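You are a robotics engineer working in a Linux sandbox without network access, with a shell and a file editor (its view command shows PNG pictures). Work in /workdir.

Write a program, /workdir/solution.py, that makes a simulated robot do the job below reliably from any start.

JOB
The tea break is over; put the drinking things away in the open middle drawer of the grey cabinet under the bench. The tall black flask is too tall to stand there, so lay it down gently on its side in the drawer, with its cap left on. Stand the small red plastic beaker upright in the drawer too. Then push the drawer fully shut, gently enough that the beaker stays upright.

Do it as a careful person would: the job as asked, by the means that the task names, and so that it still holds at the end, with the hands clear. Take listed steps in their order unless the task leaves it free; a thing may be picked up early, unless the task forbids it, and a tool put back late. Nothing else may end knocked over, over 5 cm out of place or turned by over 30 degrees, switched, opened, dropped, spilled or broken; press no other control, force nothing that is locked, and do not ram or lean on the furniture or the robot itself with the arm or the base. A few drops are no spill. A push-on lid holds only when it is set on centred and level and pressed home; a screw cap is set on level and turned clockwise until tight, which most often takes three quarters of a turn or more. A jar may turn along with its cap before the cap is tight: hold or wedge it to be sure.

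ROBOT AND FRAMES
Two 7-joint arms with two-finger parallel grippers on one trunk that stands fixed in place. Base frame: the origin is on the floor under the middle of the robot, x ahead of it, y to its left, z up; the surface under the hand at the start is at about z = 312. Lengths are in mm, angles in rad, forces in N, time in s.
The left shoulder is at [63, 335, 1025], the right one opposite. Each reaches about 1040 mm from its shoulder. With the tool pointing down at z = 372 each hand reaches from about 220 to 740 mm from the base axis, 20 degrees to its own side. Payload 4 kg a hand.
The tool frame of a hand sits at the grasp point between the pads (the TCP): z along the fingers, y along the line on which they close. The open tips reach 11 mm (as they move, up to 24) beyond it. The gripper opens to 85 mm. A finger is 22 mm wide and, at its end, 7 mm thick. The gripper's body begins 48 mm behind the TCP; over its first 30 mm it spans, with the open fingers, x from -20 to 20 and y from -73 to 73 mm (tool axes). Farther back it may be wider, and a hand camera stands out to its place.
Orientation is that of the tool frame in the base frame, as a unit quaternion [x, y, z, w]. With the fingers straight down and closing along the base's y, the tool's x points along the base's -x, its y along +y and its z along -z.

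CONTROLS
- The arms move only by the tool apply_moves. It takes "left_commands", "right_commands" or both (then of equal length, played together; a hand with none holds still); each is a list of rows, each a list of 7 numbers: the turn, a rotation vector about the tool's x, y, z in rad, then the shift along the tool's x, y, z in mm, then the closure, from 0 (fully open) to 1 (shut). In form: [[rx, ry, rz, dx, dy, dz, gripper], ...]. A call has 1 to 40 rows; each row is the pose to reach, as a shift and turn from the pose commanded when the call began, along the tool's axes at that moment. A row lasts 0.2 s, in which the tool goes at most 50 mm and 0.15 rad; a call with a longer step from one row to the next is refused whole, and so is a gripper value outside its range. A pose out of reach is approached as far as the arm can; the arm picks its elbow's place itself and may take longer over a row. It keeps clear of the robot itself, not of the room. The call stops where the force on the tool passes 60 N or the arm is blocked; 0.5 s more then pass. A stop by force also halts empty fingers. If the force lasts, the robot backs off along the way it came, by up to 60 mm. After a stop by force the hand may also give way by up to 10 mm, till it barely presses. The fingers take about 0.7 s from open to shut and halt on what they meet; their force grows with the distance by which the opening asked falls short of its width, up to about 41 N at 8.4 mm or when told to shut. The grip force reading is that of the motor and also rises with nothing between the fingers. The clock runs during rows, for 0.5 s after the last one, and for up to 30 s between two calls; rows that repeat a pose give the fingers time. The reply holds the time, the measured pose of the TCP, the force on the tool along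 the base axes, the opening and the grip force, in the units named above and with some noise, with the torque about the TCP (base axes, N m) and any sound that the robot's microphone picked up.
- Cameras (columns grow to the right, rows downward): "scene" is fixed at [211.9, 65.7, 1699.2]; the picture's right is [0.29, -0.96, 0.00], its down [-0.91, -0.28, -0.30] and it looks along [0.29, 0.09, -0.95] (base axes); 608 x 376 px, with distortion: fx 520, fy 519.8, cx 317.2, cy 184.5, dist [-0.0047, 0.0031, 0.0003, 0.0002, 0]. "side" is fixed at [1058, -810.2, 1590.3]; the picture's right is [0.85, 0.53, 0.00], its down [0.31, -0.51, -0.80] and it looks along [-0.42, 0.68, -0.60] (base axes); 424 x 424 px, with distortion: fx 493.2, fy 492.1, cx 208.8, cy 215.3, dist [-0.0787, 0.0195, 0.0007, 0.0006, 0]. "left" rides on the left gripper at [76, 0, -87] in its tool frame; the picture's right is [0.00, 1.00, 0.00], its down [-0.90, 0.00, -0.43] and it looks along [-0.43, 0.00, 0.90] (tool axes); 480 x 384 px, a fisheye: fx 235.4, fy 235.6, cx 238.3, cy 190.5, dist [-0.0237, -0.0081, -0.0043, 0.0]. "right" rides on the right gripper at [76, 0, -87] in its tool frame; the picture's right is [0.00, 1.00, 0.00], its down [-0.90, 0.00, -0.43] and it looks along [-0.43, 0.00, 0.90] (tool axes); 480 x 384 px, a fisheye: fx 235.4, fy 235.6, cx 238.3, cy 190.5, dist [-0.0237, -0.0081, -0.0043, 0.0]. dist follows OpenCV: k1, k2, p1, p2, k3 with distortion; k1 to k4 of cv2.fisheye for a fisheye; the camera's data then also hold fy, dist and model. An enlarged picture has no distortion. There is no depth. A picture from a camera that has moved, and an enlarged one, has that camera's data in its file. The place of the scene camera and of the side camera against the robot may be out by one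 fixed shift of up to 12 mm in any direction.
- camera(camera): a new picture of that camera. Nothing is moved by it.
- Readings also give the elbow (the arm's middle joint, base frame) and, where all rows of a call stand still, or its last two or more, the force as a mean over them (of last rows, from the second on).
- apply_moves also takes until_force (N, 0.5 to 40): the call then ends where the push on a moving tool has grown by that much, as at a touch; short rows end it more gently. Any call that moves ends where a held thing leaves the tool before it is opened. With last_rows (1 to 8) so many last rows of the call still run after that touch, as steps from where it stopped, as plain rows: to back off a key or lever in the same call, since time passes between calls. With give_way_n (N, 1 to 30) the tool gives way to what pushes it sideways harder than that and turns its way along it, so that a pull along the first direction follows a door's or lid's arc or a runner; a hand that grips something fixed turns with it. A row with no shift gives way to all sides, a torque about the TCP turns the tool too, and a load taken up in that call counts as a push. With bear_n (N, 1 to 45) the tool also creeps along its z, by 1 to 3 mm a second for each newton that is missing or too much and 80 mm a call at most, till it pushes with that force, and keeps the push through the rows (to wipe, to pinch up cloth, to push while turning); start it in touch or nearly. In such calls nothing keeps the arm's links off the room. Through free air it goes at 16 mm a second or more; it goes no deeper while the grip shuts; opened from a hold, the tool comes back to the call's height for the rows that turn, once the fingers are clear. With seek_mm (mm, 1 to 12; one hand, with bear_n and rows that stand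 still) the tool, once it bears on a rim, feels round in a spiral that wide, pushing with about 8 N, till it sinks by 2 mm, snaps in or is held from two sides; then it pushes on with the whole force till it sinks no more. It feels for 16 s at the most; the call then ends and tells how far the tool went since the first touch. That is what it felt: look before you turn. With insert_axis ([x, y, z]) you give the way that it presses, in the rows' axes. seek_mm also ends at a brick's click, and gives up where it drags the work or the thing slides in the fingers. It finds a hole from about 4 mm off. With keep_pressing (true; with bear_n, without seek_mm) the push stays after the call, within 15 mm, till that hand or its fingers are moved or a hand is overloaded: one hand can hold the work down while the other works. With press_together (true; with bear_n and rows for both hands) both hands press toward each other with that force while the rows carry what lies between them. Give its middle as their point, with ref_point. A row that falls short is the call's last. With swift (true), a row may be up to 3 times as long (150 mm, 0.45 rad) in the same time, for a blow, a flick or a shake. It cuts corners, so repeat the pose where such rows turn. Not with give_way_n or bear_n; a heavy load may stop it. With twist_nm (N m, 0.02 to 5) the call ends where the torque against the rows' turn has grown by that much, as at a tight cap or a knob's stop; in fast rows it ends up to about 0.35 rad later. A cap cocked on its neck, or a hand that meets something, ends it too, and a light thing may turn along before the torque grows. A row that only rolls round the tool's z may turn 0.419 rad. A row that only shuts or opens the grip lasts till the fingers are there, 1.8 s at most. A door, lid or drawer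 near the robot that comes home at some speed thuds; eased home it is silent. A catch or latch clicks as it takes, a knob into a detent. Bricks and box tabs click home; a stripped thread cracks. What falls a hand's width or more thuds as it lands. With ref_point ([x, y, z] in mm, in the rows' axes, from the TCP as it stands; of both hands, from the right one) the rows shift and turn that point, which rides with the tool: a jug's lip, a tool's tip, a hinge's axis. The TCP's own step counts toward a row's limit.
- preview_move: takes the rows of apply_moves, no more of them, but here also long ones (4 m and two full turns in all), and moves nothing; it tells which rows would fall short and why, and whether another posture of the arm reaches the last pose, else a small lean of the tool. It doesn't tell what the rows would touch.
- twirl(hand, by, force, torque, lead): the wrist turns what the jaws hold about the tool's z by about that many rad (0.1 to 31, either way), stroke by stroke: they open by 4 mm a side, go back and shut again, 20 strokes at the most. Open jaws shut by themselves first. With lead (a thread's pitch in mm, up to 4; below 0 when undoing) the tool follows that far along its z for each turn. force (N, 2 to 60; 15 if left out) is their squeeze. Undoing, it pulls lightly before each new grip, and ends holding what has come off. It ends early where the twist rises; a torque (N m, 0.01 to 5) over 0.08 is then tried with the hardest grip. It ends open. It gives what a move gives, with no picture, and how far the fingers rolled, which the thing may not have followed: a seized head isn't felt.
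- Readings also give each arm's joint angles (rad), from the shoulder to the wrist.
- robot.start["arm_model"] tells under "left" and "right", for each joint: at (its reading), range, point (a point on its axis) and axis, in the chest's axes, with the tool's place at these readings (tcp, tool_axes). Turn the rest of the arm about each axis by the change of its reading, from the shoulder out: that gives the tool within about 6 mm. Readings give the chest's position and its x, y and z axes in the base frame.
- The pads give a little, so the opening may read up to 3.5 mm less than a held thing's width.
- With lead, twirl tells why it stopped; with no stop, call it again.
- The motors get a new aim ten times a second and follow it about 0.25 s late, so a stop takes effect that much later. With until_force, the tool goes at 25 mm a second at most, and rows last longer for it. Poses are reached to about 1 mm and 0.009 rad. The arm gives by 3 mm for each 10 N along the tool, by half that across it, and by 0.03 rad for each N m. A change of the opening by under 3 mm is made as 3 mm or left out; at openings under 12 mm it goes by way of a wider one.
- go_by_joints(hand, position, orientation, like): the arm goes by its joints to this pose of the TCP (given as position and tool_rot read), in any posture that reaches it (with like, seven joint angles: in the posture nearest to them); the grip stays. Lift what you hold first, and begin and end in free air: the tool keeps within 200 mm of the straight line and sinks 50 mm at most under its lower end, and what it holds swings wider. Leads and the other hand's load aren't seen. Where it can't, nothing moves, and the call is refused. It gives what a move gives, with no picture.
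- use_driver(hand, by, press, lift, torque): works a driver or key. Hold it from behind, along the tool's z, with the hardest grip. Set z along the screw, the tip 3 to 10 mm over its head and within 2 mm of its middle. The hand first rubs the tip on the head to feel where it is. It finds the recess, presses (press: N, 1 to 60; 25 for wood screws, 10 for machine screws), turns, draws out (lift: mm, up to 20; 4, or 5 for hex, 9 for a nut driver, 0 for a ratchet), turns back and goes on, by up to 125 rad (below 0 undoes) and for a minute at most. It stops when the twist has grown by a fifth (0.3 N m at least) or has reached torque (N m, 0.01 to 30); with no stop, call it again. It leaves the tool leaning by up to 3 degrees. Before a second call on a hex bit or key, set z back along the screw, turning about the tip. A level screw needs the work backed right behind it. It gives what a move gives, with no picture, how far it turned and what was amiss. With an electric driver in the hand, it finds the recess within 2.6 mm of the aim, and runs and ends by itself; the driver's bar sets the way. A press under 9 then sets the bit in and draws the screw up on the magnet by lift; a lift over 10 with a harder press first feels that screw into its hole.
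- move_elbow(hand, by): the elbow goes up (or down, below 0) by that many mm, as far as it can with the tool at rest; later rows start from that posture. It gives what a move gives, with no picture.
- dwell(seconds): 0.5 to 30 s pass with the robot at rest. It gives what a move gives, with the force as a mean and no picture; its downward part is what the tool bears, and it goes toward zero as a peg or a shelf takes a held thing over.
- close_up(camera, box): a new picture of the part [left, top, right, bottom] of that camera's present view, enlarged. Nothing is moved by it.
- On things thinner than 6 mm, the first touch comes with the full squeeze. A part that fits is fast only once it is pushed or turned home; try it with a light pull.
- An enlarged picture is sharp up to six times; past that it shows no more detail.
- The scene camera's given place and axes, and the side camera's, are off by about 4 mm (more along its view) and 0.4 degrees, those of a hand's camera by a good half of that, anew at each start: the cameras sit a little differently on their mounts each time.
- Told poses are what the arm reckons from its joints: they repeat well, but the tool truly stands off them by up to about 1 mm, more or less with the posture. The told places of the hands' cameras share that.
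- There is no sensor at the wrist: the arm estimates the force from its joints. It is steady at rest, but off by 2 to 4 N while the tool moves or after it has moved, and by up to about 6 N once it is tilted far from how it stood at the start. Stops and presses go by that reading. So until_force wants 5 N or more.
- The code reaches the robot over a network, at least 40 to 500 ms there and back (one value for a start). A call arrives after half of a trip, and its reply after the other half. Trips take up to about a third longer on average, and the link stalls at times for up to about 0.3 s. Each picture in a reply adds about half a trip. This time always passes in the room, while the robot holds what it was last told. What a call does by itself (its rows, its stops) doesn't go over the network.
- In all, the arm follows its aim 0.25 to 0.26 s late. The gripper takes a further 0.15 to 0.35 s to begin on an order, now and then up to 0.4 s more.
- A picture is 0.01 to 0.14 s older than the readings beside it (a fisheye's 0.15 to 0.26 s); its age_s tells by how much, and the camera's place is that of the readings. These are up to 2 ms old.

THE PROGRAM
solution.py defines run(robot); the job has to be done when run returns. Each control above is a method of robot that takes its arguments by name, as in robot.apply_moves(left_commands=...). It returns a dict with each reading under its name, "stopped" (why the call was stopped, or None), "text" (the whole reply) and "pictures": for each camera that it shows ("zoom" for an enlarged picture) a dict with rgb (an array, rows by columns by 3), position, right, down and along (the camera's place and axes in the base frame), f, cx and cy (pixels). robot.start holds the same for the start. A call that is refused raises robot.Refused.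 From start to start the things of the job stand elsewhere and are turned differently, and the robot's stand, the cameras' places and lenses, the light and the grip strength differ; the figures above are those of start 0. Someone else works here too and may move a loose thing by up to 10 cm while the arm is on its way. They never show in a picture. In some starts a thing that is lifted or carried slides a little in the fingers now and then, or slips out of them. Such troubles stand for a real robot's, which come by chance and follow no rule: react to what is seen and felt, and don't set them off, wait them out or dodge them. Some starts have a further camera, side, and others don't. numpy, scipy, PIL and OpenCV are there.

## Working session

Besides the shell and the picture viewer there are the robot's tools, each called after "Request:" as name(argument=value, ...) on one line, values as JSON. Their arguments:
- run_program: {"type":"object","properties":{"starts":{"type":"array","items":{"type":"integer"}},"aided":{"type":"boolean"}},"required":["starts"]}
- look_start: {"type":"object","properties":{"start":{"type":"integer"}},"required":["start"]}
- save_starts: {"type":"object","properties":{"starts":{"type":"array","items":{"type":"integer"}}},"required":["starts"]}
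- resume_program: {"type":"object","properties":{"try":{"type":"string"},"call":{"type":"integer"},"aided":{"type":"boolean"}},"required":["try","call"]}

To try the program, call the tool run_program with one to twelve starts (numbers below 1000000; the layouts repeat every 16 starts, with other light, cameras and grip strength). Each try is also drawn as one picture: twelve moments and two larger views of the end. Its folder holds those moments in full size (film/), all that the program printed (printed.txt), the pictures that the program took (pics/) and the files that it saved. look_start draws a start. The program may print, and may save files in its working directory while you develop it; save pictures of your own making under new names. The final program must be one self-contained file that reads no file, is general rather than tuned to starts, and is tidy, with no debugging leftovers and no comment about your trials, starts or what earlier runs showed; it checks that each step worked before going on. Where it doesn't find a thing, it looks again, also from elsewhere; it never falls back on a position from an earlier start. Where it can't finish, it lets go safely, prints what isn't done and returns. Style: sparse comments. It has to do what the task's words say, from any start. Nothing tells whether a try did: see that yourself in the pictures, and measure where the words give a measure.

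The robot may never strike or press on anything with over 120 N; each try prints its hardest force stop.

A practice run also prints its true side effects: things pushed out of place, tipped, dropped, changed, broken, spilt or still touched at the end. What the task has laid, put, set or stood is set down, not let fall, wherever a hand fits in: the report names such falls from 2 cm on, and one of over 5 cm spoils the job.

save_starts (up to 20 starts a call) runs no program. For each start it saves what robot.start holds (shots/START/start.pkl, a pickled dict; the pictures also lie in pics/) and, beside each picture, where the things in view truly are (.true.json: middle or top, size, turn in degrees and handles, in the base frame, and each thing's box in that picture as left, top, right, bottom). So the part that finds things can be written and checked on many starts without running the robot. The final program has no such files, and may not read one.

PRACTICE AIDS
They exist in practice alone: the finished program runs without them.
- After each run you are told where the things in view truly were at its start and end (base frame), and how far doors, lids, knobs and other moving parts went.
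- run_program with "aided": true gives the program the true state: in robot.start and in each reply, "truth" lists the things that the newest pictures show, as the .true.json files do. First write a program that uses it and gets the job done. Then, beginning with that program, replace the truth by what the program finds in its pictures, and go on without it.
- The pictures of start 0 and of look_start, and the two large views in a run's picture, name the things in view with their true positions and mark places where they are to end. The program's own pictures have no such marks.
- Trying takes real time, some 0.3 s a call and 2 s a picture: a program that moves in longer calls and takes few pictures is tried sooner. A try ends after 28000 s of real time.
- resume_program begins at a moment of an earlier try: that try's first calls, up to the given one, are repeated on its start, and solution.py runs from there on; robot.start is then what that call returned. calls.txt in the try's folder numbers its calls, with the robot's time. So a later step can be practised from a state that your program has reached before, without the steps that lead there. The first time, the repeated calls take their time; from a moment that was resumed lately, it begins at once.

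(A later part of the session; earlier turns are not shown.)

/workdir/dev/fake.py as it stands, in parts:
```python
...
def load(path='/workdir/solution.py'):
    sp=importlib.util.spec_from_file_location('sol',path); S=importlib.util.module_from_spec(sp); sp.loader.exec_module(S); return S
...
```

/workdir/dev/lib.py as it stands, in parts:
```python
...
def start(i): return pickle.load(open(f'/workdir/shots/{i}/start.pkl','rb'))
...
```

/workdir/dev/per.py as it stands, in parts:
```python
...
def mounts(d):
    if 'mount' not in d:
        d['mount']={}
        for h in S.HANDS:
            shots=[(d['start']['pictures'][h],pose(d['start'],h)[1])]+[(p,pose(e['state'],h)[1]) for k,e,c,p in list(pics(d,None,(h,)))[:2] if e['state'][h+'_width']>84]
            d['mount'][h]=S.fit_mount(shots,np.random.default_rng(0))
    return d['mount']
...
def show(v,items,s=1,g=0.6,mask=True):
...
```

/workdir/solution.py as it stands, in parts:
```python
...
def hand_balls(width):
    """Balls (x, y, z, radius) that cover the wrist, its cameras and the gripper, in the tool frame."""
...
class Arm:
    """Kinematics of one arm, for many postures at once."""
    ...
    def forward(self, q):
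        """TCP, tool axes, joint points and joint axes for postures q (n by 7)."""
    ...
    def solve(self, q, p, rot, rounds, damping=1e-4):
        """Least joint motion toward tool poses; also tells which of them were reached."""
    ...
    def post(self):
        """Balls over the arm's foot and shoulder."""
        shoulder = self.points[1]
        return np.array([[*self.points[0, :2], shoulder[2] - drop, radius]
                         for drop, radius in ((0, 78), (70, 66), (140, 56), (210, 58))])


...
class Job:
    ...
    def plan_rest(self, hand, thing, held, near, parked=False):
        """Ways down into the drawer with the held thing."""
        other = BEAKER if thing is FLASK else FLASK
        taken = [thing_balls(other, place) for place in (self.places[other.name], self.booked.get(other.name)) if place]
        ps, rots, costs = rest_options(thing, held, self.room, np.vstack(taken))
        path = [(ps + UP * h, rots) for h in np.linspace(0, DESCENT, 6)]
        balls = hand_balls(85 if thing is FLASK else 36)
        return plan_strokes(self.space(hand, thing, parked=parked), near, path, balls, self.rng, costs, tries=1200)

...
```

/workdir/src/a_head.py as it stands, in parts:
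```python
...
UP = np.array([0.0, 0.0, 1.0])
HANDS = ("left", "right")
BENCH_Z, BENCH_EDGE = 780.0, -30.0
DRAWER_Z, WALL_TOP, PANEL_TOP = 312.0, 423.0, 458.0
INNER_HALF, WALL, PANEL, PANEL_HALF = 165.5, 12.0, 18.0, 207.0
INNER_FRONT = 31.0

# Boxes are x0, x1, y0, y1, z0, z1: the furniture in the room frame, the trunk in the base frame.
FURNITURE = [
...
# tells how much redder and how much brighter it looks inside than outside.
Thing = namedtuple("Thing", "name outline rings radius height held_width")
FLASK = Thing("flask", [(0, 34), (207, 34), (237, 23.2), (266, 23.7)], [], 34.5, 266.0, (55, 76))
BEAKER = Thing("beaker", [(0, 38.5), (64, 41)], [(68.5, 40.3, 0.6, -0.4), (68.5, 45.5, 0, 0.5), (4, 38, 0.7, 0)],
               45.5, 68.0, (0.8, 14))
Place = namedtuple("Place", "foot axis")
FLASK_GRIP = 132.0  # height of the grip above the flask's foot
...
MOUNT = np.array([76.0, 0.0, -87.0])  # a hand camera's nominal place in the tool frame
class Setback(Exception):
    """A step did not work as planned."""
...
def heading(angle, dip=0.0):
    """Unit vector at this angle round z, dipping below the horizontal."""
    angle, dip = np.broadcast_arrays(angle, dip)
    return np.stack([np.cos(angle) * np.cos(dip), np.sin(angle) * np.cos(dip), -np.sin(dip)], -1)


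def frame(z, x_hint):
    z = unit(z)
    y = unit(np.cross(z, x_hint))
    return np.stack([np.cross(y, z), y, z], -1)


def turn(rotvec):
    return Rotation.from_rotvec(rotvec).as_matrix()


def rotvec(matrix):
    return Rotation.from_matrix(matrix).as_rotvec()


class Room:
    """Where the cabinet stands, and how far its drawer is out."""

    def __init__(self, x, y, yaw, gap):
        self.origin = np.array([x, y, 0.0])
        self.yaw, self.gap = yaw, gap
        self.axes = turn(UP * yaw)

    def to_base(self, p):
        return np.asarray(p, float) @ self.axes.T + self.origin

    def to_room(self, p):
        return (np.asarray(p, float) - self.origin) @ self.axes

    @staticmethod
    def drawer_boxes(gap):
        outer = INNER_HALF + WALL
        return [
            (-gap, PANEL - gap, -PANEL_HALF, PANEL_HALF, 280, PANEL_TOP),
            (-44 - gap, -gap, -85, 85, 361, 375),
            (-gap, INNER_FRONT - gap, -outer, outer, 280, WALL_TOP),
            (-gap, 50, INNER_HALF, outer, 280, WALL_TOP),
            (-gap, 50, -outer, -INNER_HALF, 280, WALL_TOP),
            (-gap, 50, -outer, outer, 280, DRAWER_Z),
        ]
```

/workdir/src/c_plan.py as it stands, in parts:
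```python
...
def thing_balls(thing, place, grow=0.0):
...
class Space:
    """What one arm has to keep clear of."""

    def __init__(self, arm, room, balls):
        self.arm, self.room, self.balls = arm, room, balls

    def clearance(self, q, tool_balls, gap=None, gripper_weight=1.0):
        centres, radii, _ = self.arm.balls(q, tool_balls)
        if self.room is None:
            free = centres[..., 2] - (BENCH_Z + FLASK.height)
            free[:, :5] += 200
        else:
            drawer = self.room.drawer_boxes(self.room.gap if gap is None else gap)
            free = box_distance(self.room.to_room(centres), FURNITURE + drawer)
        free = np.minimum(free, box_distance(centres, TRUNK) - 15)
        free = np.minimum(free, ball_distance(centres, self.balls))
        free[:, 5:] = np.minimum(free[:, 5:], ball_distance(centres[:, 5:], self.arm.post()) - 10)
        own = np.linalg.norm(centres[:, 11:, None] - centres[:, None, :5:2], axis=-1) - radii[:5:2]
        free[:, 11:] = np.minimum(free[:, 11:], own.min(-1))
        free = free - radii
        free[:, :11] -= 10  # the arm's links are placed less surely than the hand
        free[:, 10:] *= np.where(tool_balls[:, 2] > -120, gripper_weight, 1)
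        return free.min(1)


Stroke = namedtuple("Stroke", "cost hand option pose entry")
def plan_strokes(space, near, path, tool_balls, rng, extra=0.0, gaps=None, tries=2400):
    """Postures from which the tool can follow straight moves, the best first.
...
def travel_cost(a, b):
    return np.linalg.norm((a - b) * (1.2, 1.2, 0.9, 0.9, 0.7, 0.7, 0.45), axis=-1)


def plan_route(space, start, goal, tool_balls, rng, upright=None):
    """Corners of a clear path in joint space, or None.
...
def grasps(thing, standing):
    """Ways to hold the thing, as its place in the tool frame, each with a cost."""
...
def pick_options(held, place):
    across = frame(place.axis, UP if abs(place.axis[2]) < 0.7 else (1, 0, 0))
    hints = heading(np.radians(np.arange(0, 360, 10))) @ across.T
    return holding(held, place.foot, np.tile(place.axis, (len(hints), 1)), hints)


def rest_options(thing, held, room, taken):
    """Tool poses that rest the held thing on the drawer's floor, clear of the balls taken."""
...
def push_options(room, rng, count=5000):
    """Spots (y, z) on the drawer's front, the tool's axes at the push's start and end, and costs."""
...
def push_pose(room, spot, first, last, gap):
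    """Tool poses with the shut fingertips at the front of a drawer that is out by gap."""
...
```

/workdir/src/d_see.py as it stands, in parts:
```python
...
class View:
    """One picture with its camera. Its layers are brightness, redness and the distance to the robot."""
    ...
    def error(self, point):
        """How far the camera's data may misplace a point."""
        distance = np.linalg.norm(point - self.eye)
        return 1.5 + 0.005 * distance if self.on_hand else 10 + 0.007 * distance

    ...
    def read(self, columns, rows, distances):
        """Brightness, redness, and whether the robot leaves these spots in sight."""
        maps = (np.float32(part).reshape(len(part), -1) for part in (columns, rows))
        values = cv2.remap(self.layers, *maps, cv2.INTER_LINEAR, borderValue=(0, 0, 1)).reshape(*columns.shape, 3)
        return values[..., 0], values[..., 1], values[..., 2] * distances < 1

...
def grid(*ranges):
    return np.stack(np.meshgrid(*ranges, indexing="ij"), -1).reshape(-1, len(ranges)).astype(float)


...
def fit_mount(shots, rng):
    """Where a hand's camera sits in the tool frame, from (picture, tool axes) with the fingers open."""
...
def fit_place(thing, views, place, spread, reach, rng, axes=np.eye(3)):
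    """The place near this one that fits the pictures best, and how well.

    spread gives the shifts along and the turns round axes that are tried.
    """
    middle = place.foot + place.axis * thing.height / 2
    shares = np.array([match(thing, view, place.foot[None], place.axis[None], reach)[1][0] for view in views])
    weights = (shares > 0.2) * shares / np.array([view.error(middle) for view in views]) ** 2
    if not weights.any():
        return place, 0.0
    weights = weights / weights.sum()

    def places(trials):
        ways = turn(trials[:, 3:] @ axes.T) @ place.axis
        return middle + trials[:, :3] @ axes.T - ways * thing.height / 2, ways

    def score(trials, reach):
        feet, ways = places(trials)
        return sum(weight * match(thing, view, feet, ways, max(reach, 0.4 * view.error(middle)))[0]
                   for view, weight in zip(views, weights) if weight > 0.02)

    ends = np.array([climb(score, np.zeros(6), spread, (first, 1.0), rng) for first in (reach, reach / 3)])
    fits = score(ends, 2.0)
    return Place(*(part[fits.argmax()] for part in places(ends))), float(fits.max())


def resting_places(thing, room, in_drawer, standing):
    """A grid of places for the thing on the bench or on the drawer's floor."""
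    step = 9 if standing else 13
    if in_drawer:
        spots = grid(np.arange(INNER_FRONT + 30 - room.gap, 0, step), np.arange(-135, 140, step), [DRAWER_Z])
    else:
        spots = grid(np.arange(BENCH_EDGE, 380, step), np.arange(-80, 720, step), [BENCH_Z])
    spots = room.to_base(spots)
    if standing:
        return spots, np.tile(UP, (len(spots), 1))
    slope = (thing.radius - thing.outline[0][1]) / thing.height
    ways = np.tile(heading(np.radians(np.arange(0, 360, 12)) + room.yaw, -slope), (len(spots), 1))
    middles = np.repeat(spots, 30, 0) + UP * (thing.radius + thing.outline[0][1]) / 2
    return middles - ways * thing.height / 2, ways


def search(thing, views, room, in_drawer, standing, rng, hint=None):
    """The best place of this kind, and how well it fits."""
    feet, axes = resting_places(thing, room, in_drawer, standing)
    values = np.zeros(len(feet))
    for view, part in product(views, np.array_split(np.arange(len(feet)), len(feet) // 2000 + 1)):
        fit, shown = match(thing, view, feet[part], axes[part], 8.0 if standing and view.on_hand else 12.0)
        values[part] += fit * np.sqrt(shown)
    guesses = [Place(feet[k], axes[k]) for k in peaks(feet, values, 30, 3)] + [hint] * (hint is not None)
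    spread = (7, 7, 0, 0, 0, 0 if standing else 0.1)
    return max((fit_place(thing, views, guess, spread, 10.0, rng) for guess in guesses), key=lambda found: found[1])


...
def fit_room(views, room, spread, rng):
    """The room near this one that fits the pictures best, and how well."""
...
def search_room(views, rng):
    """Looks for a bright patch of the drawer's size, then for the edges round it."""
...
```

```bash
cd /workdir; cp -r src src_ctx2; python - <<'E'
import re
def sub(path, old, new):
    s=open(path).read(); assert s.count(old)==1,(path,old,s.count(old)); open(path,'w').write(s.replace(old,new))
a='src/a_head.py'
sub(a,'''Thing = namedtuple("Thing", "name outline rings radius height held_width")
FLASK = Thing("flask", [(0, 34), (207, 34), (237, 23.2), (266, 23.7)], [], 34.5, 266.0, (55, 76))
BEAKER = Thing("beaker", [(0, 38.5), (64, 41)], [(68.5, 40.3, 0.6, -0.4), (68.5, 45.5, 0, 0.5), (4, 38, 0.7, 0)],
               45.5, 68.0, (0.8, 14))
''','''Thing = namedtuple("Thing", "name outline rings radius height open_width held_width least_fit")
FLASK = Thing("flask", [(0, 34), (207, 34), (237, 23.2), (266, 23.7)], [], 34.5, 266.0, 85.0, (55, 76), 0.45)
BEAKER = Thing("beaker", [(0, 38.5), (64, 41)], [(68.5, 40.3, 0.6, -0.4), (68.5, 45.5, 0, 0.5), (4, 38, 0.7, 0)],
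               45.5, 68.0, 36.0, (0.8, 14), 0.34)
THINGS = (FLASK, BEAKER)
''')
sub(a,'''INNER_FRONT = 31.0
''','''INNER_FRONT = 31.0
WORK_AREA = (BENCH_EDGE, 380, -80, 720)  # the bench's free part
''')
sub(a,'''class Room:''','''def middle(thing, place):
    return place.foot + place.axis * thing.height / 2


def state_of(place):
    """Whether a thing is in the drawer, and whether it stands."""
    return place.foot[2] < WALL_TOP, place.axis[2] > 0.7


class Room:''')
c='src/c_plan.py'
sub(c,'''    def __init__(self, arm, room, balls):
        self.arm, self.room, self.balls = arm, room, balls
''','''    def __init__(self, arm, room, balls, boxes):
        self.arm, self.room, self.balls, self.boxes = arm, room, balls, boxes
''')
sub(c,'FURNITURE + drawer)','FURNITURE + drawer + self.boxes)')
d='src/d_see.py'
sub(d,'''    middle = place.foot + place.axis * thing.height / 2
    shares''','''    centre = middle(thing, place)
    shares''')
sub(d,'view.error(middle) for','view.error(centre) for')
sub(d,'return middle + trials','return centre + trials')
sub(d,'0.4 * view.error(middle)','0.4 * view.error(centre)')
sub(d,'grid(np.arange(BENCH_EDGE, 380, step), np.arange(-80, 720, step), [BENCH_Z])','grid(np.arange(*WORK_AREA[:2], step), np.arange(*WORK_AREA[2:], step), [BENCH_Z])')
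sub(d,'''def search(thing, views, room, in_drawer, standing, rng, hint=None):
    """The best place of this kind, and how well it fits."""
    feet, axes = resting_places(thing, room, in_drawer, standing)
''','''def search(thing, views, room, in_drawer, standing, rng, near=None):
    """The best place of this kind, and how well it fits."""
    feet, axes = resting_places(thing, room, in_drawer, standing)
    if near is not None:
        close = np.linalg.norm(middle(thing, Place(feet, axes)) - middle(thing, near), axis=1) < 170
        feet, axes = feet[close], axes[close]
''')
sub(d,"+ [hint] * (hint is not None)","+ [near] * (near is not None)")
E
cat > src/e_body.py <<'E'
# ---------------------------------------------------------------- moving

Load = namedtuple("Load", "hand thing held source")


class Body:
    """The robot's readings, plain moves and pictures."""

    def __init__(self, robot):
        self.robot, self.state = robot, robot.start
        self.rng = np.random.default_rng(0)
        self.arms = {hand: Arm(robot.start, hand) for hand in HANDS}
        self.closure = dict.fromkeys(HANDS, 0.0)
        self.load, self.clicked = None, False
        self.shots, self.mounts = {hand: [] for hand in HANDS}, dict.fromkeys(HANDS, MOUNT)
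        self.cameras = list(robot.start["pictures"])
        self.views = {camera: self.view(camera, picture) for camera, picture in robot.start["pictures"].items()}

    def joints(self, hand):
        return np.array(self.state[hand + "_joint angles"])

    def pose(self, hand):
        return np.array(self.state[hand + "_position"]), Rotation.from_quat(self.state[hand + "_tool_rot"]).as_matrix()

    def width(self, hand):
        return self.state[hand + "_width"]

    def holds(self, hand, thing):
        return thing.held_width[0] < self.width(hand) < thing.held_width[1]

    def arm_balls(self, hand):
        arm, q = self.arms[hand], self.joints(hand)[None]
        centres, radii, _ = arm.balls(q, hand_balls(self.width(hand)))
        centres[0, 10:] += self.pose(hand)[0] - arm.forward(q)[0][0]
        return np.vstack([np.column_stack([centres[0], radii]), arm.post()])

    def view(self, camera, picture):
        eye = None
        if camera in HANDS:
            p, rot = self.pose(camera)
            if self.width(camera) > 84 and len(self.shots[camera]) < 3:
                self.shots[camera].append((picture, rot))
                self.mounts[camera] = fit_mount(self.shots[camera], self.rng)
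            eye = p + rot @ self.mounts[camera]
        return View(picture, np.vstack([self.arm_balls(hand) for hand in HANDS]), eye)

    def look(self, *cameras):
        """Views since the last move, from these cameras or from all."""
        for camera in cameras or self.cameras:
            if camera not in self.views:
                self.views[camera] = self.view(camera, self.robot.camera(camera=camera)["pictures"][camera])
        return [self.views[camera] for camera in cameras or self.cameras]

    def move(self, control, **arguments):
        """Runs a moving control and tells why it stopped early, if it did."""
        self.state, self.views = control(**arguments), {}
        self.clicked |= "click" in str(self.state.get("heard"))
        if self.load and not self.holds(self.load.hand, self.load.thing):
            self.load = None
            raise Setback("it slipped out of the fingers")
        return self.state["stopped"]

    def glide(self, hand, poses, step, **options):
        """Straight moves through these tool poses, by at most step a row."""
        rows, last = [], self.pose(hand)
        for p, rot in poses:
            spin = rotvec(last[1].T @ rot)
            count = int(max(np.linalg.norm(p - last[0]) / step, np.linalg.norm(spin) / 0.06)) + 1
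            rows += [(last[0] + s * (p - last[0]), last[1] @ turn(s * spin)) for s in np.arange(1, count + 1) / count]
            last = p, rot
        for part in np.array_split(np.arange(len(rows)), (len(rows) + 39) // 40):
            p0, rot0 = self.pose(hand)
            commands = [[*rotvec(rot0.T @ rot).tolist(), *(rot0.T @ (p - p0)).tolist(), self.closure[hand]]
                        for p, rot in (rows[k] for k in part)]
            stopped = self.move(self.robot.apply_moves, **{hand + "_commands": commands}, **options)
            if stopped:
                return stopped
        return None

    def shift(self, hand, by, step=15.0, **options):
        p, rot = self.pose(hand)
        return self.glide(hand, [(p + by, rot)], step, **options)

    def follow(self, hand, route):
        """Goes along a path in joint space, in pieces short enough for the robot to keep to it."""
        for a, b in zip(route, route[1:]):
            count = int(np.max(np.abs(b - a) / (0.6, 0.6, 0.7, 0.7, 0.9, 0.9, 1.6))) + 1
            for q in np.linspace(a, b, count + 1)[1:]:
                ps, rots = self.arms[hand].forward(np.linspace(self.joints(hand), q, 5)[1:])[:2]
                try:
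                    stopped = self.move(self.robot.go_by_joints, hand=hand, position=ps[-1].tolist(), like=q.tolist(),
                                        orientation=Rotation.from_matrix(rots[-1]).as_quat().tolist())
                except self.robot.Refused:
                    stopped = self.glide(hand, zip(ps, rots), 25)
                if stopped or np.linalg.norm(self.pose(hand)[0] - ps[-1]) > 25:
                    raise Setback("the arm was held up on its way")

    def grip(self, hand, width):
        closure = 1 - width / 85
        if closure != self.closure[hand]:
            self.closure[hand] = closure
            self.move(self.robot.apply_moves, **{hand + "_commands": [[0, 0, 0, 0, 0, 0, closure]] * 3})

    def set_down(self, level, early):
        """Lowers the load till it rests and opens the fingers; the TCP should end at level, or by early above it."""
        hand, thing = self.load.hand, self.load.thing
        last = level
        for _ in range(5):
            if not self.shift(hand, UP * (level - 25 - self.pose(hand)[0][2]), 1.5, until_force=7):
                raise Setback("nothing was felt under it")
            z = self.pose(hand)[0][2]
            # The force reading drifts, so a touch at an unexpected height has to repeat.
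            if abs(z - last) < 4:
                if z > level + early:
                    raise Setback("something is under it")
                self.load = None
                return self.grip(hand, thing.open_width * (1 if thing is FLASK else 0.83))
            last = z
            self.shift(hand, UP * 5)
        raise Setback("it did not come to rest")
E
cat > src/f_job.py <<'E'
# ---------------------------------------------------------------- the job

STANDOFF, LIFT, DESCENT = 130.0, 50.0, 250.0
OVERHEAD_Z = 1210.0
LEAST_ROOM_FIT = 0.3
ATTEMPTS = 8


def other_hand(hand):
    return HANDS[hand == "left"]


def other_thing(thing):
    return THINGS[thing is FLASK]


def is_stowed(thing, place):
    return state_of(place) == (True, thing is BEAKER)


class Job(Body):
    """One arm works at a time; the other waits aside with its camera on the bench."""

    def __init__(self, robot):
        super().__init__(robot)
        self.room = self.active = self.booked = None
        self.places, self.parking = {}, {}

    # ------------------------------------------------------------ getting about

    def space(self, hand, skip=None, grow=0.0, parked=False):
        other = self.arms[other_hand(hand)]
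        q = self.parking[other.hand] if parked else self.joints(other.hand)
        centres, radii, _ = other.balls(q[None], hand_balls(85))
        balls, boxes = [np.vstack([np.column_stack([centres[0], radii]), other.post()]) + (0, 0, 0, 15)], []
        for thing in (thing for thing in THINGS if thing is not skip):
            place = self.places.get(thing.name)
            if place is None:
                boxes.append((*WORK_AREA, BENCH_Z, BENCH_Z + thing.height))
            else:
                balls.append(thing_balls(thing, place, 0 if state_of(place)[0] else grow))
        return Space(self.arms[hand], self.room, np.vstack(balls), boxes)

    def travel(self, hand, strokes):
        """Goes to the beginning of the first stroke to which a clear way is found."""
        balls, thing, upright = hand_balls(self.width(hand)), None, None
        if self.load:
            _, thing, held, _ = self.load
            balls = np.vstack([balls, thing_balls(thing, held)])
            upright = held.axis, -0.2 if thing is FLASK else 0.9
        space = self.space(hand, thing, 20)
        for stroke in strokes[:6]:
            route = plan_route(space, self.joints(hand), stroke.entry, balls, self.rng, upright)
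            if route is not None:
                self.follow(hand, route)
                return stroke
        raise Setback("no clear way was found")

    def use(self, hand):
        """Parks the arm that worked last, unless it is this one."""
        if self.active not in (hand, None):
            self.travel(self.active, [Stroke(0, self.active, 0, None, self.parking[self.active])])
        self.active = hand

    def back_off(self, hand, distance=STANDOFF):
        """Draws the hand straight back, or else up, as far as the furniture allows."""
        arm, (p, rot) = self.arms[hand], self.pose(hand)
        space = Space(arm, self.room, self.arm_balls(other_hand(hand)), [])
        steps = np.linspace(0, distance, 14)[:, None]
        for way in (UP,) if self.load else (-rot[:, 2], UP):
            q, ok = arm.solve(np.tile(self.joints(hand), (len(steps), 1)), p + steps * way, rot, 8)
            free = space.clearance(q, hand_balls(self.width(hand)))
            count = np.cumprod(ok & (free > min(10, free[0] - 3))).sum()
            if count > len(steps) / 2:
                self.shift(hand, steps[count - 1] * way)
                return

    # ------------------------------------------------------------ finding

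    def plan_view(self, hand, eyes, target):
        """Postures that put the hand's camera at one of these eyes, with the target in sight."""
        aside = self.rng.uniform(-1, 1, eyes.shape) * (0.45, 0.2, 0) + (0, 0.1, 0)
        rots = frame(target - eyes, heading(self.rng.uniform(-np.pi, np.pi, len(eyes)))) @ turn(aside)
        return plan_strokes(self.space(hand), self.joints(hand), [(eyes - rots @ MOUNT, rots)], hand_balls(85),
                            self.rng, 1 + rots[:, 2, 2], tries=1200)

    def survey(self):
        """Finds the cabinet and parks both arms."""
        views = self.look()
        for hand in HANDS:
            self.shift(hand, UP * max(0, OVERHEAD_Z - self.pose(hand)[0][2]), 25)
        for _ in range(4):
            room, fit = search_room(views, self.rng)
            self.room = room if fit > LEAST_ROOM_FIT else None
            target = room.to_base((100, 230, BENCH_Z)) if self.room else np.array([550, 0, DRAWER_Z])
            for hand, arm in self.arms.items():
                eyes = self.rng.uniform((250, 580, 1280), (340, 660, 1380), (600, 3)) * (1, arm.side, 1)
                self.parking[hand] = self.travel(hand, self.plan_view(hand, eyes, target)).entry
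            views += self.look()
            if self.room:
                self.room, fit = fit_room(views, room, 6.0, self.rng)
                if fit > LEAST_ROOM_FIT:
                    return
        raise Setback("the open drawer was not found")

    def viewpoints(self):
        """Gives the present views, then views from one new place after another."""
        yield self.look()
        if self.active:
            self.use(None)
            yield self.look()
        for spot in ((-200, 0, DRAWER_Z), (100, 150, BENCH_Z), (100, 450, BENCH_Z)):
            target = self.room.to_base(spot)
            angle, dip, distance = self.rng.uniform((0, 0.9, 420), (2 * np.pi, 1.5, 600), (600, 3)).T
            eyes = target - heading(angle, dip) * distance[:, None]
            strokes = sorted((s for hand in HANDS for s in self.plan_view(hand, eyes, target)), key=lambda s: s.cost)
            if strokes:
                self.use(strokes[0].hand)
                self.travel(self.active, [s for s in strokes if s.hand == self.active])
                yield self.look()

    def find(self, thing):
        """Looks for the thing on the bench and in the drawer, standing and lying."""
        self.places.pop(thing.name, None)
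        for looks, views in enumerate(self.viewpoints()):
            place, fit = max((search(thing, views, self.room, *state, self.rng) for state in product((0, 1), repeat=2)),
                             key=lambda found: found[1])
            if fit > thing.least_fit * (1 - 0.06 * looks):
                self.places[thing.name] = place
                return place
        raise Setback(f"the {thing.name} was not found")

    def track(self, thing, *cameras):
        """How far the thing is from where it was last seen, or None if it doesn't show."""
        last = self.places[thing.name]
        place, fit = search(thing, self.look(*cameras), self.room, *state_of(last), self.rng, last)
        if fit < 0.8 * thing.least_fit:
            return None
        self.places[thing.name] = place
        return np.linalg.norm(middle(thing, place) - middle(thing, last))

    def check_other(self, thing):
        other = other_thing(thing)
        if (self.track(other, "scene", *HANDS) or 0) > 25:
            raise Setback(f"the {other.name} has moved")

    def check_hold(self):
        """Sees how the flask sits in the fingers; tells how far its foot is from where it was taken to be."""
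        hand, thing, held, _ = self.load
        if thing is not FLASK:
            return 0.0
        p, rot = self.pose(hand)
        views, axis = self.look("scene", *HANDS), rot @ held.axis
        place, fit = max((fit_place(thing, views, Place(p + rot @ held.foot - slide * axis, axis),
                                    (10, 1.5, 5, 0, 0.07, 0.01), 7.0, self.rng, rot) for slide in (0, 25, 50)),
                         key=lambda found: found[1])
        seen = Place((place.foot - p) @ rot, place.axis @ rot)
        off = np.linalg.norm(seen.foot - held.foot)
        if fit < thing.least_fit or off < 14:
            return 0.0
        self.load = self.load._replace(held=seen)
        return off

    # ------------------------------------------------------------ stowing

    def plan_rest(self, hand, thing, held, near):
        """Ways down into the drawer with the held thing."""
        other = other_thing(thing)
        taken = [self.places[other.name]] + [self.booked] * (other is BEAKER and self.booked is not None)
        ps, rots, costs = rest_options(thing, held, self.room, np.vstack([thing_balls(other, place) for place in taken]))
        path = [(ps + UP * rise, rots) for rise in np.linspace(0, DESCENT, 6)]
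        return plan_strokes(self.space(hand, thing, parked=True), near, path, hand_balls(thing.open_width),
                            self.rng, costs, tries=1200)

    def plan_pick(self, thing):
        """Ways to pick the thing up from which it can be put down, how it is held then, and the best way down."""
        place, best = self.places[thing.name], None
        for (extra, held), hand in product(grasps(thing, state_of(place)[1]), HANDS):
            if best and extra + 2 > best[0][0].cost:
                break
            ps, rots = pick_options(held, place)
            path = [(ps + UP * LIFT, rots)] + [(ps - rots[..., 2] * d, rots) for d in np.linspace(0, STANDOFF, 4)]
            picks = plan_strokes(self.space(hand, thing, parked=True), self.joints(hand), path,
                                 hand_balls(thing.open_width), self.rng,
                                 extra + 0.5 * (self.active not in (hand, None)), tries=1000)
            rests = picks and self.plan_rest(hand, thing, held, None)
            if not rests:
                continue
            ends, costs = np.array([rest.entry for rest in rests]), np.array([rest.cost for rest in rests])
            totals = np.array([costs + pick.cost + 0.5 * travel_cost(ends, pick.entry) for pick in picks])
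            order = np.argsort(totals.min(1))
            if not best or totals.min() < best[0][0].cost:
                best = [picks[k]._replace(cost=totals[k].min()) for k in order], held, rests[totals[order[0]].argmin()]
        return best

    def pick(self, thing):
        if thing is FLASK:
            later = self.plan_pick(BEAKER)
            self.booked = later and Place(later[2].pose[0] + later[2].pose[1] @ later[1].foot, UP)
        plan = self.plan_pick(thing)
        if not plan:
            raise Setback("no way to take it was found")
        picks, held, _ = plan
        hand = picks[0].hand
        self.use(hand)
        self.grip(hand, thing.open_width)
        rot = self.travel(hand, picks).pose[1]
        for standoff in (60, 0, None):
            self.check_other(thing)
            moved = self.track(thing, hand)
            if moved is None or moved > (20 if standoff else 10):
                raise Setback("it is not where it was")
            place = self.places[thing.name]
            target = middle(thing, place) - rot @ middle(thing, held)
            if standoff is not None and self.glide(hand, [(target - standoff * rot[:, 2], rot)], 5, until_force=10):
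                raise Setback("the fingers met something")
        self.grip(hand, 0)
        if not self.holds(hand, thing):
            raise Setback("the fingers missed it")
        p, rot = self.pose(hand)
        del self.places[thing.name]
        self.load = Load(hand, thing, Place((place.foot - p) @ rot, place.axis @ rot), None)
        stopped = self.shift(hand, UP * LIFT, 10)
        self.load = self.load._replace(source=Stroke(0, hand, 0, (p, rot), self.joints(hand)))
        if stopped or self.check_hold() > 20:
            self.set_down(p[2], LIFT + 5)
            raise Setback("it slid in the fingers")

    def put(self):
        hand, thing, held, _ = self.load
        self.track(other_thing(thing), "scene", *HANDS)
        p, rot = self.travel(hand, self.plan_rest(hand, thing, held, self.joints(hand))).pose
        self.check_other(thing)
        if self.check_hold():
            raise Setback("it slid in the fingers")
        try:
            if self.glide(hand, [(p + 45 * UP, rot)], 5, until_force=15):
                raise Setback("the way down is blocked")
            self.set_down(p[2], 30)
        finally:
            self.shift(hand, UP * (p[2] + DESCENT - self.pose(hand)[0][2]))

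    def put_back(self):
        """Returns the load to where it was taken from."""
        hand, _, _, source = self.load
        self.travel(hand, [source])
        self.set_down(source.pose[0][2], LIFT + 5)

    def stow(self, thing):
        for attempt in range(ATTEMPTS + 1):
            if not self.load and is_stowed(thing, self.find(thing)):
                return
            if attempt == ATTEMPTS:
                break
            try:
                if not self.load:
                    self.pick(thing)
                self.put()
            except Setback as setback:
                print(f"The {thing.name} needs another go: {setback}.")
                if self.active and not self.load:
                    self.grip(self.active, thing.open_width)
                    self.back_off(self.active)
        raise Setback(f"the {thing.name} could not be put in the drawer")

    # ------------------------------------------------------------ shutting

    def shut(self):
        room = self.room
        spots, firsts, lasts, costs = push_options(room, self.rng)
        gaps = list(np.linspace(0, room.gap, 9))
        path = [push_pose(room, spots, firsts, lasts, gap) for gap in gaps + [room.gap + 60]]
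        balls = hand_balls(0)
        balls = balls[balls[:, 2] < -10]
        strokes = sorted((stroke for hand in HANDS for stroke in plan_strokes(
            self.space(hand, parked=True), self.joints(hand), path, balls, self.rng,
            costs + 0.7 * (hand != self.active), gaps + [room.gap], 4000)), key=lambda stroke: stroke.cost)
        if not strokes:
            raise Setback("no way to push the drawer was found")
        hand = strokes[0].hand
        self.use(hand)
        self.grip(hand, 0)
        k = self.travel(hand, [stroke for stroke in strokes if stroke.hand == hand]).option

        def at(gap):
            p, rot = push_pose(room, spots[k, None], firsts[k, None], lasts[k, None], gap)
            return p[0], rot[0]

        def gap_left():
            gaps = np.arange(-40, room.gap + 60)
            return gaps[np.argmin([np.linalg.norm(at(gap)[0] - self.pose(hand)[0]) for gap in gaps])]

        self.clicked = False
        self.glide(hand, [at(room.gap - 20)], 3, until_force=20)
        self.glide(hand, [at(gap) for gap in np.linspace(gap_left(), 40, 9)], 5, until_force=20)
        for force in (12, 20):
            touched = self.glide(hand, [at(gap) for gap in np.linspace(gap_left(), -30, 5)], 1.5, until_force=force)
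            left = gap_left()
            self.glide(hand, [at(left + 10)], 5)
            if touched and left < (20 if self.clicked else 8):
                break
        self.glide(hand, [at(min(left + way, room.gap + 60)) for way in (60, 120)], 15)
        if not touched or left >= (20 if self.clicked else 8):
            raise Setback("the drawer did not come home")

    def check_both(self):
        for thing in THINGS:
            if not is_stowed(thing, self.find(thing)):
                raise Setback(f"the {thing.name} is not in the drawer as it should be")

    def let_go(self):
        if self.load:
            self.put_back()
        if self.active:
            self.back_off(self.active)


def run(robot):
    job = Job(robot)
    to_do = ["laying the flask in the drawer", "standing the beaker in the drawer", "shutting the drawer"]
    try:
        job.survey()
        job.find(BEAKER)
        for thing in THINGS:
            job.stow(thing)
            to_do.pop(0)
        job.check_both()
        job.shut()
        print("The flask and the beaker are in the drawer, and the drawer is shut.")
    except (Setback, robot.Refused) as trouble:
        print(f"Not done: {', '.join(to_do)} ({trouble}).")
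        try:
            job.let_go()
        except (Setback, robot.Refused) as trouble:
            print(f"The hand could not be cleared: {trouble}.")
E
cat > src/z_log.py <<'E'
# ---- development wrapper
import inspect, pickle, time
np.set_printoptions(precision=1, suppress=True, linewidth=250, legacy='1.25')
KEEP = ('black flask', 'red beaker', 'flask cap', 'middle grey cabinet drawer', 'middle grey cabinet drawer inside')
NOTES = []


class Logged:
    def __init__(s, robot):
        s.r, s.start, s.Refused, s.log = robot, robot.start, robot.Refused, []
        s.state = robot.start
        s.truth = {t['name']: t for t in robot.start.get('truth', [])}

    def __getattr__(s, name):
        def call(**arguments):
            tag = '/'.join(f.function for f in inspect.stack(0)[1:7][::-1] if f.function in TAGS)
            try:
                reply = getattr(s.r, name)(**arguments)
            except s.Refused as e:
                print('REFUSED', len(s.log), tag, str(e)[:100]); raise
            if 'left_position' in reply:
                s.state = reply
                if reply['stopped'] or reply.get('heard'):
                    odd = 'as much as was asked' not in str(reply['stopped']) and reply.get('heard') != 'click' or tag.split('/')[-1] not in ('set_down', 'shut')
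                    (print if odd else lambda *a: NOTES.append(' '.join(map(str, a))))(' ', len(s.log), tag, reply['clock'], str(reply['stopped'])[:130], reply.get('heard'))
            s.truth.update({t['name']: t for t in reply.get('truth', [])})
            s.log.append(dict(name=name, args=arguments, tag=tag, pictures=reply.get('pictures'), text=reply.get('text') if reply.get('stopped') or reply.get('heard') else None,
                              state={k: v for k, v in s.state.items() if k not in ('pictures', 'truth', 'text', 'arm_model')},
                              truth={t['name']: t for t in reply.get('truth', []) if t['name'] in KEEP}))
            return reply
        return call


TAGS = ('survey', 'find', 'track', 'check_other', 'check_hold', 'pick', 'put', 'put_back', 'set_down', 'shut', 'use', 'travel', 'back_off', 'grip', 'check_both')
_run = run


def run(robot):
    R = Logged(robot)

    def spy(name):
        plain = globals()[name]

        def f(thing, *a, **k):
            t0 = time.process_time()
            place, fit = plain(thing, *a, **k)
            who = [f.function for f in inspect.stack(0)[1:6]]
            if name == 'search' or 'check_hold' in who:
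                t = R.truth.get('black flask' if thing is FLASK else 'red beaker')
                e = (middle(thing, place) - t['centre']).round(0) if t else middle(thing, place).round(0)
                NOTES.append(f"{len(R.log)} {'/'.join(w for w in who[::-1] if w in TAGS)} {thing.name} {[int(v) for v in state_of(place)]} fit {fit:.2f} err {e} tilt {np.degrees(np.arccos(np.clip(place.axis[2], -1, 1))):.0f}/{t and t['tilt']} t {time.process_time() - t0:.1f}")
            return place, fit
        globals()[name] = f
    spy('search'); spy('fit_place')
    try:
        _run(R)
    finally:
        open('notes.txt', 'w').write('\n'.join(NOTES) + '\n')
        pickle.dump(dict(start=robot.start, log=R.log), open('log.pkl', 'wb'))
E
cat > build.sh <<'E'
#!/bin/bash
cd /workdir
python - "$@" <<'P'
import sys
parts=['a_head','b_arm','c_plan','d_see','e_body','f_job']+sys.argv[1:]
open('solution.py','w').write('\n\n\n'.join(open(f'src/{p}.py').read().strip('\n') for p in parts)+'\n')
P
python -m py_compile solution.py && python -m pyflakes solution.py 2>/dev/null; wc -l solution.py
E
chmod +x build.sh; ./build.sh z_log
```

```text
1236 solution.py
```

Request:
run_program(starts=[32,33], aided=true)

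```text
start 32: the program ran to its end; ended at 292 s after 105 calls; force stops 0; side effects: none; picture: runs/010_start32/film.png
truly, at the start (base frame, mm): black flask middle [491.0, 274.0, 911.0], turned -171.0 degrees; middle grey cabinet drawer inside top [568.0, -26.0, 312.0], turned -45.0 degrees; red beaker middle [667.0, 242.0, 814.0], turned 37.0 degrees; middle grey cabinet drawer middle [522.0, -71.0, 348.0], slid to 400.0 (shut 0.0, open 455.0); flask cap middle [491.0, 274.0, 1035.0], turned -171.0 degrees
truly, at the end (base frame, mm): black flask middle [846.0, 164.0, 346.0], turned 135.0 degrees; red beaker middle [723.0, 247.0, 346.0], turned -31.0 degrees; middle grey cabinet drawer middle [805.0, 212.0, 348.0], slid to -0.0 (shut 0.0, open 455.0); top grey cabinet drawer middle [808.0, 214.0, 503.0], slid to 0.0 (shut 0.0, open 455.0); ribbed case lid middle [484.0, 723.0, 869.0], turned 45.0 degrees; card case middle [484.0, 723.0, 866.0], turned 45.0 degrees; ribbed case lid middle [482.0, 725.0, 844.0], turned 49.0 degrees; card case middle [482.0, 725.0, 841.0], turned 49.0 degrees; ribbed case lid middle [486.0, 726.0, 819.0], turned 45.0 degrees
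truly, parts that move: middle grey cabinet drawer slides from 0 (shut) to 455 (open) mm: 400 at the start, 0 to 400 on the way, -0 at the end; top grey cabinet drawer slides from 0 (shut) to 455 (open) mm: 0 at the start, 0 to 0 on the way, 0 at the end; bottom grey cabinet drawer slides from 0 (shut) to 455 (open) mm: 0 at the start, 0 to 0 on the way, 0 at the end
The flask and the beaker are in the drawer, and the drawer is shut.

start 33: the program ran to its end; ended at 310 s after 116 calls; force stops 0; side effects: none; picture: runs/010_start33/film.png
truly, at the start (base frame, mm): black flask middle [605.0, 166.0, 911.0], turned 78.0 degrees; middle grey cabinet drawer inside top [568.0, -26.0, 312.0], turned -45.0 degrees; red beaker middle [726.0, 314.0, 814.0], turned -155.0 degrees; middle grey cabinet drawer middle [522.0, -71.0, 348.0], slid to 400.0 (shut 0.0, open 455.0); flask cap middle [605.0, 166.0, 1035.0], turned 78.0 degrees
truly, at the end (base frame, mm): black flask middle [845.0, 159.0, 346.0], turned -45.0 degrees; red beaker middle [671.0, 207.0, 346.0], turned 67.0 degrees; middle grey cabinet drawer middle [805.0, 212.0, 348.0], slid to -0.0 (shut 0.0, open 455.0); top grey cabinet drawer middle [808.0, 214.0, 503.0], slid to 0.0 (shut 0.0, open 455.0); ribbed case lid middle [484.0, 723.0, 869.0], turned 45.0 degrees; card case middle [484.0, 723.0, 866.0], turned 45.0 degrees; ribbed case lid middle [482.0, 725.0, 844.0], turned 49.0 degrees; card case middle [482.0, 725.0, 841.0], turned 49.0 degrees; ribbed case lid middle [486.0, 726.0, 819.0], turned 45.0 degrees
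truly, parts that move: middle grey cabinet drawer slides from 0 (shut) to 455 (open) mm: 400 at the start, 0 to 400 on the way, -0 at the end; top grey cabinet drawer slides from 0 (shut) to 455 (open) mm: 0 at the start, 0 to 0 on the way, 0 at the end; bottom grey cabinet drawer slides from 0 (shut) to 455 (open) mm: 0 at the start, 0 to 0 on the way, 0 at the end
The beaker needs another go: it is not where it was.
The flask and the beaker are in the drawer, and the drawer is shut.
```

```bash
cd /workdir; cat runs/010_start33/notes.txt | cut -c1-150
```

```text
12 find beaker [0, 0] fit 0.30 err [-5. 10.  8.] tilt 84/0 t 4.9
12 find beaker [0, 1] fit 0.45 err [2. 4. 0.] tilt 0/0 t 1.1
12 find beaker [1, 0] fit 0.02 err [ -60. -415. -460.] tilt 84/0 t 2.1
12 find beaker [1, 1] fit 0.03 err [-177. -539. -468.] tilt 0/0 t 0.9
12 find flask [0, 0] fit 0.30 err [ 67. -79. -97.] tilt 90/0 t 4.7
12 find flask [0, 1] fit 0.54 err [-0.  7.  2.] tilt 0/0 t 0.9
12 find flask [1, 0] fit 0.03 err [-294. -260. -565.] tilt 90/0 t 1.8
12 find flask [1, 1] fit 0.08 err [ 171. -206. -466.] tilt 0/0 t 0.7
19 pick/check_other/track beaker [0, 1] fit 0.46 err [-0.  4.  0.] tilt 0/0 t 1.0
19 pick/track flask [0, 1] fit 0.61 err [-0.  5.  2.] tilt 0/0 t 0.3
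23 pick/check_other/track beaker [0, 1] fit 0.47 err [0. 5. 0.] tilt 0/0 t 0.9
23 pick/track flask [0, 1] fit 0.60 err [-0.  3.  2.] tilt 0/0 t 0.3
27 pick/check_other/track beaker [0, 1] fit 0.21 err [1. 5. 0.] tilt 0/0 t 0.9
27 pick/track flask [0, 1] fit 0.49 err [0. 2. 2.] tilt 0/0 t 0.3
32 pick/check_hold flask [0, 1] fit 0.55 err [ 0.  2. -3.] tilt 2/0 t 0.1
32 pick/check_hold flask [0, 1] fit 0.55 err [ 0.  2. -2.] tilt 2/0 t 0.1
32 pick/check_hold flask [0, 1] fit 0.55 err [ 0.  2. -3.] tilt 2/0 t 0.1
32 put/track beaker [0, 1] fit 0.48 err [2. 5. 0.] tilt 0/0 t 0.7
38 put/check_other/track beaker [0, 1] fit 0.48 err [1. 5. 0.] tilt 0/0 t 0.6
38 put/check_hold flask [0, 0] fit 0.68 err [3. 4. 0.] tilt 90/90 t 0.1
38 put/check_hold flask [0, 0] fit 0.68 err [3. 4. 0.] tilt 90/90 t 0.1
38 put/check_hold flask [0, 0] fit 0.63 err [ 1.  1. -1.] tilt 88/90 t 0.1
  41 put/set_down 104.8 stopped in row 10 (right hand): the force on the tool changed by as much as was asked; the commanded pose now lies on the row'
48 find flask [0, 0] fit 0.20 err [141. 533. 469.] tilt 90/90 t 5.5
48 find flask [0, 1] fit 0.22 err [161. 447. 568.] tilt 0/90 t 0.7
48 find flask [1, 0] fit 0.70 err [3. 4. 1.] tilt 90/90 t 1.8
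48 find flask [1, 1] fit 0.21 err [ 27.  11. 100.] tilt 0/90 t 0.5
48 find beaker [0, 0] fit 0.39 err [-6. 10.  8.] tilt 84/0 t 5.8
48 find beaker [0, 1] fit 0.47 err [2. 5. 0.] tilt 0/0 t 1.0
48 find beaker [1, 0] fit 0.03 err [-259. -428. -460.] tilt 84/0 t 1.7
48 find beaker [1, 1] fit 0.03 err [-265. -432. -468.] tilt 0/0 t 0.4
58 pick/check_other/track flask [1, 0] fit 0.34 err [-4.  2.  1.] tilt 90/90 t 1.1
58 pick/track beaker [0, 1] fit 0.55 err [-0.  1.  0.] tilt 0/0 t 0.3
62 pick/check_other/track flask [1, 0] fit 0.36 err [-4.  2.  1.] tilt 90/90 t 1.2
62 pick/track beaker [0, 1] fit 0.56 err [-0.  2.  0.] tilt 0/0 t 0.2
67 find beaker [0, 0] fit 0.22 err [2. 6. 8.] tilt 84/0 t 5.7
67 find beaker [0, 1] fit 0.51 err [-1.  4.  0.] tilt 0/0 t 1.2
67 find beaker [1, 0] fit 0.05 err [-131. -398. -460.] tilt 84/0 t 2.2
67 find beaker [1, 1] fit 0.05 err [-177. -449. -468.] tilt 0/0 t 0.8
71 pick/check_other/track flask [1, 0] fit 0.28 err [-4.  2.  1.] tilt 90/90 t 1.3
71 pick/track beaker [0, 1] fit 0.57 err [-2.  2.  0.] tilt 0/0 t 0.3
75 pick/check_other/track flask [1, 0] fit 0.26 err [-4.  2.  1.] tilt 90/90 t 1.3
75 pick/track beaker [0, 1] fit 0.56 err [-1.  1.  0.] tilt 0/0 t 0.3
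79 pick/check_other/track flask [1, 0] fit 0.25 err [-4.  2.  1.] tilt 90/90 t 1.4
79 pick/track beaker [0, 1] fit 0.47 err [-2.  1.  0.] tilt 0/0 t 0.3
84 put/track flask [1, 0] fit 0.26 err [-4.  2.  1.] tilt 90/90 t 1.0
90 put/check_other/track flask [1, 0] fit 0.58 err [3. 6. 1.] tilt 90/90 t 1.4
  93 put/set_down 218.5 stopped in row 4 (left hand): the force on the tool changed by as much as was asked; the commanded pose now lies on the row's 
  95 put/set_down 221.3 stopped in row 7 (left hand): the force on the tool changed by as much as was asked; the commanded pose now lies on the row's 
102 find beaker [0, 0] fit 0.07 err [375. 176. 476.] tilt 84/0 t 6.0
102 find beaker [0, 1] fit 0.06 err [368. 164. 468.] tilt 0/0 t 1.1
102 find beaker [1, 0] fit 0.21 err [-5. -4.  8.] tilt 84/0 t 2.2
102 find beaker [1, 1] fit 0.42 err [1. 1. 0.] tilt 0/0 t 0.8
102 check_both/find flask [0, 0] fit 0.29 err [311. 517. 469.] tilt 90/90 t 4.8
102 check_both/find flask [0, 1] fit 0.16 err [162. 631. 568.] tilt 0/90 t 0.7
102 check_both/find flask [1, 0] fit 0.58 err [3. 6. 1.] tilt 90/90 t 2.0
102 check_both/find flask [1, 1] fit 0.20 err [ 49.  60. 100.] tilt 0/90 t 0.8
102 check_both/find beaker [0, 0] fit 0.07 err [375. 175. 476.] tilt 84/0 t 5.6
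102 check_both/find beaker [0, 1] fit 0.06 err [368. 164. 468.] tilt 0/0 t 0.9
102 check_both/find beaker [1, 0] fit 0.21 err [-5. -4.  8.] tilt 84/0 t 1.7
102 check_both/find beaker [1, 1] fit 0.42 err [1. 1. 0.] tilt 0/0 t 0.6
  112 shut 303.7 None click
  113 shut 306.6 stopped in row 11 (right hand): the force on the tool changed by as much as was asked; the commanded pose now lies on the row's li No
```

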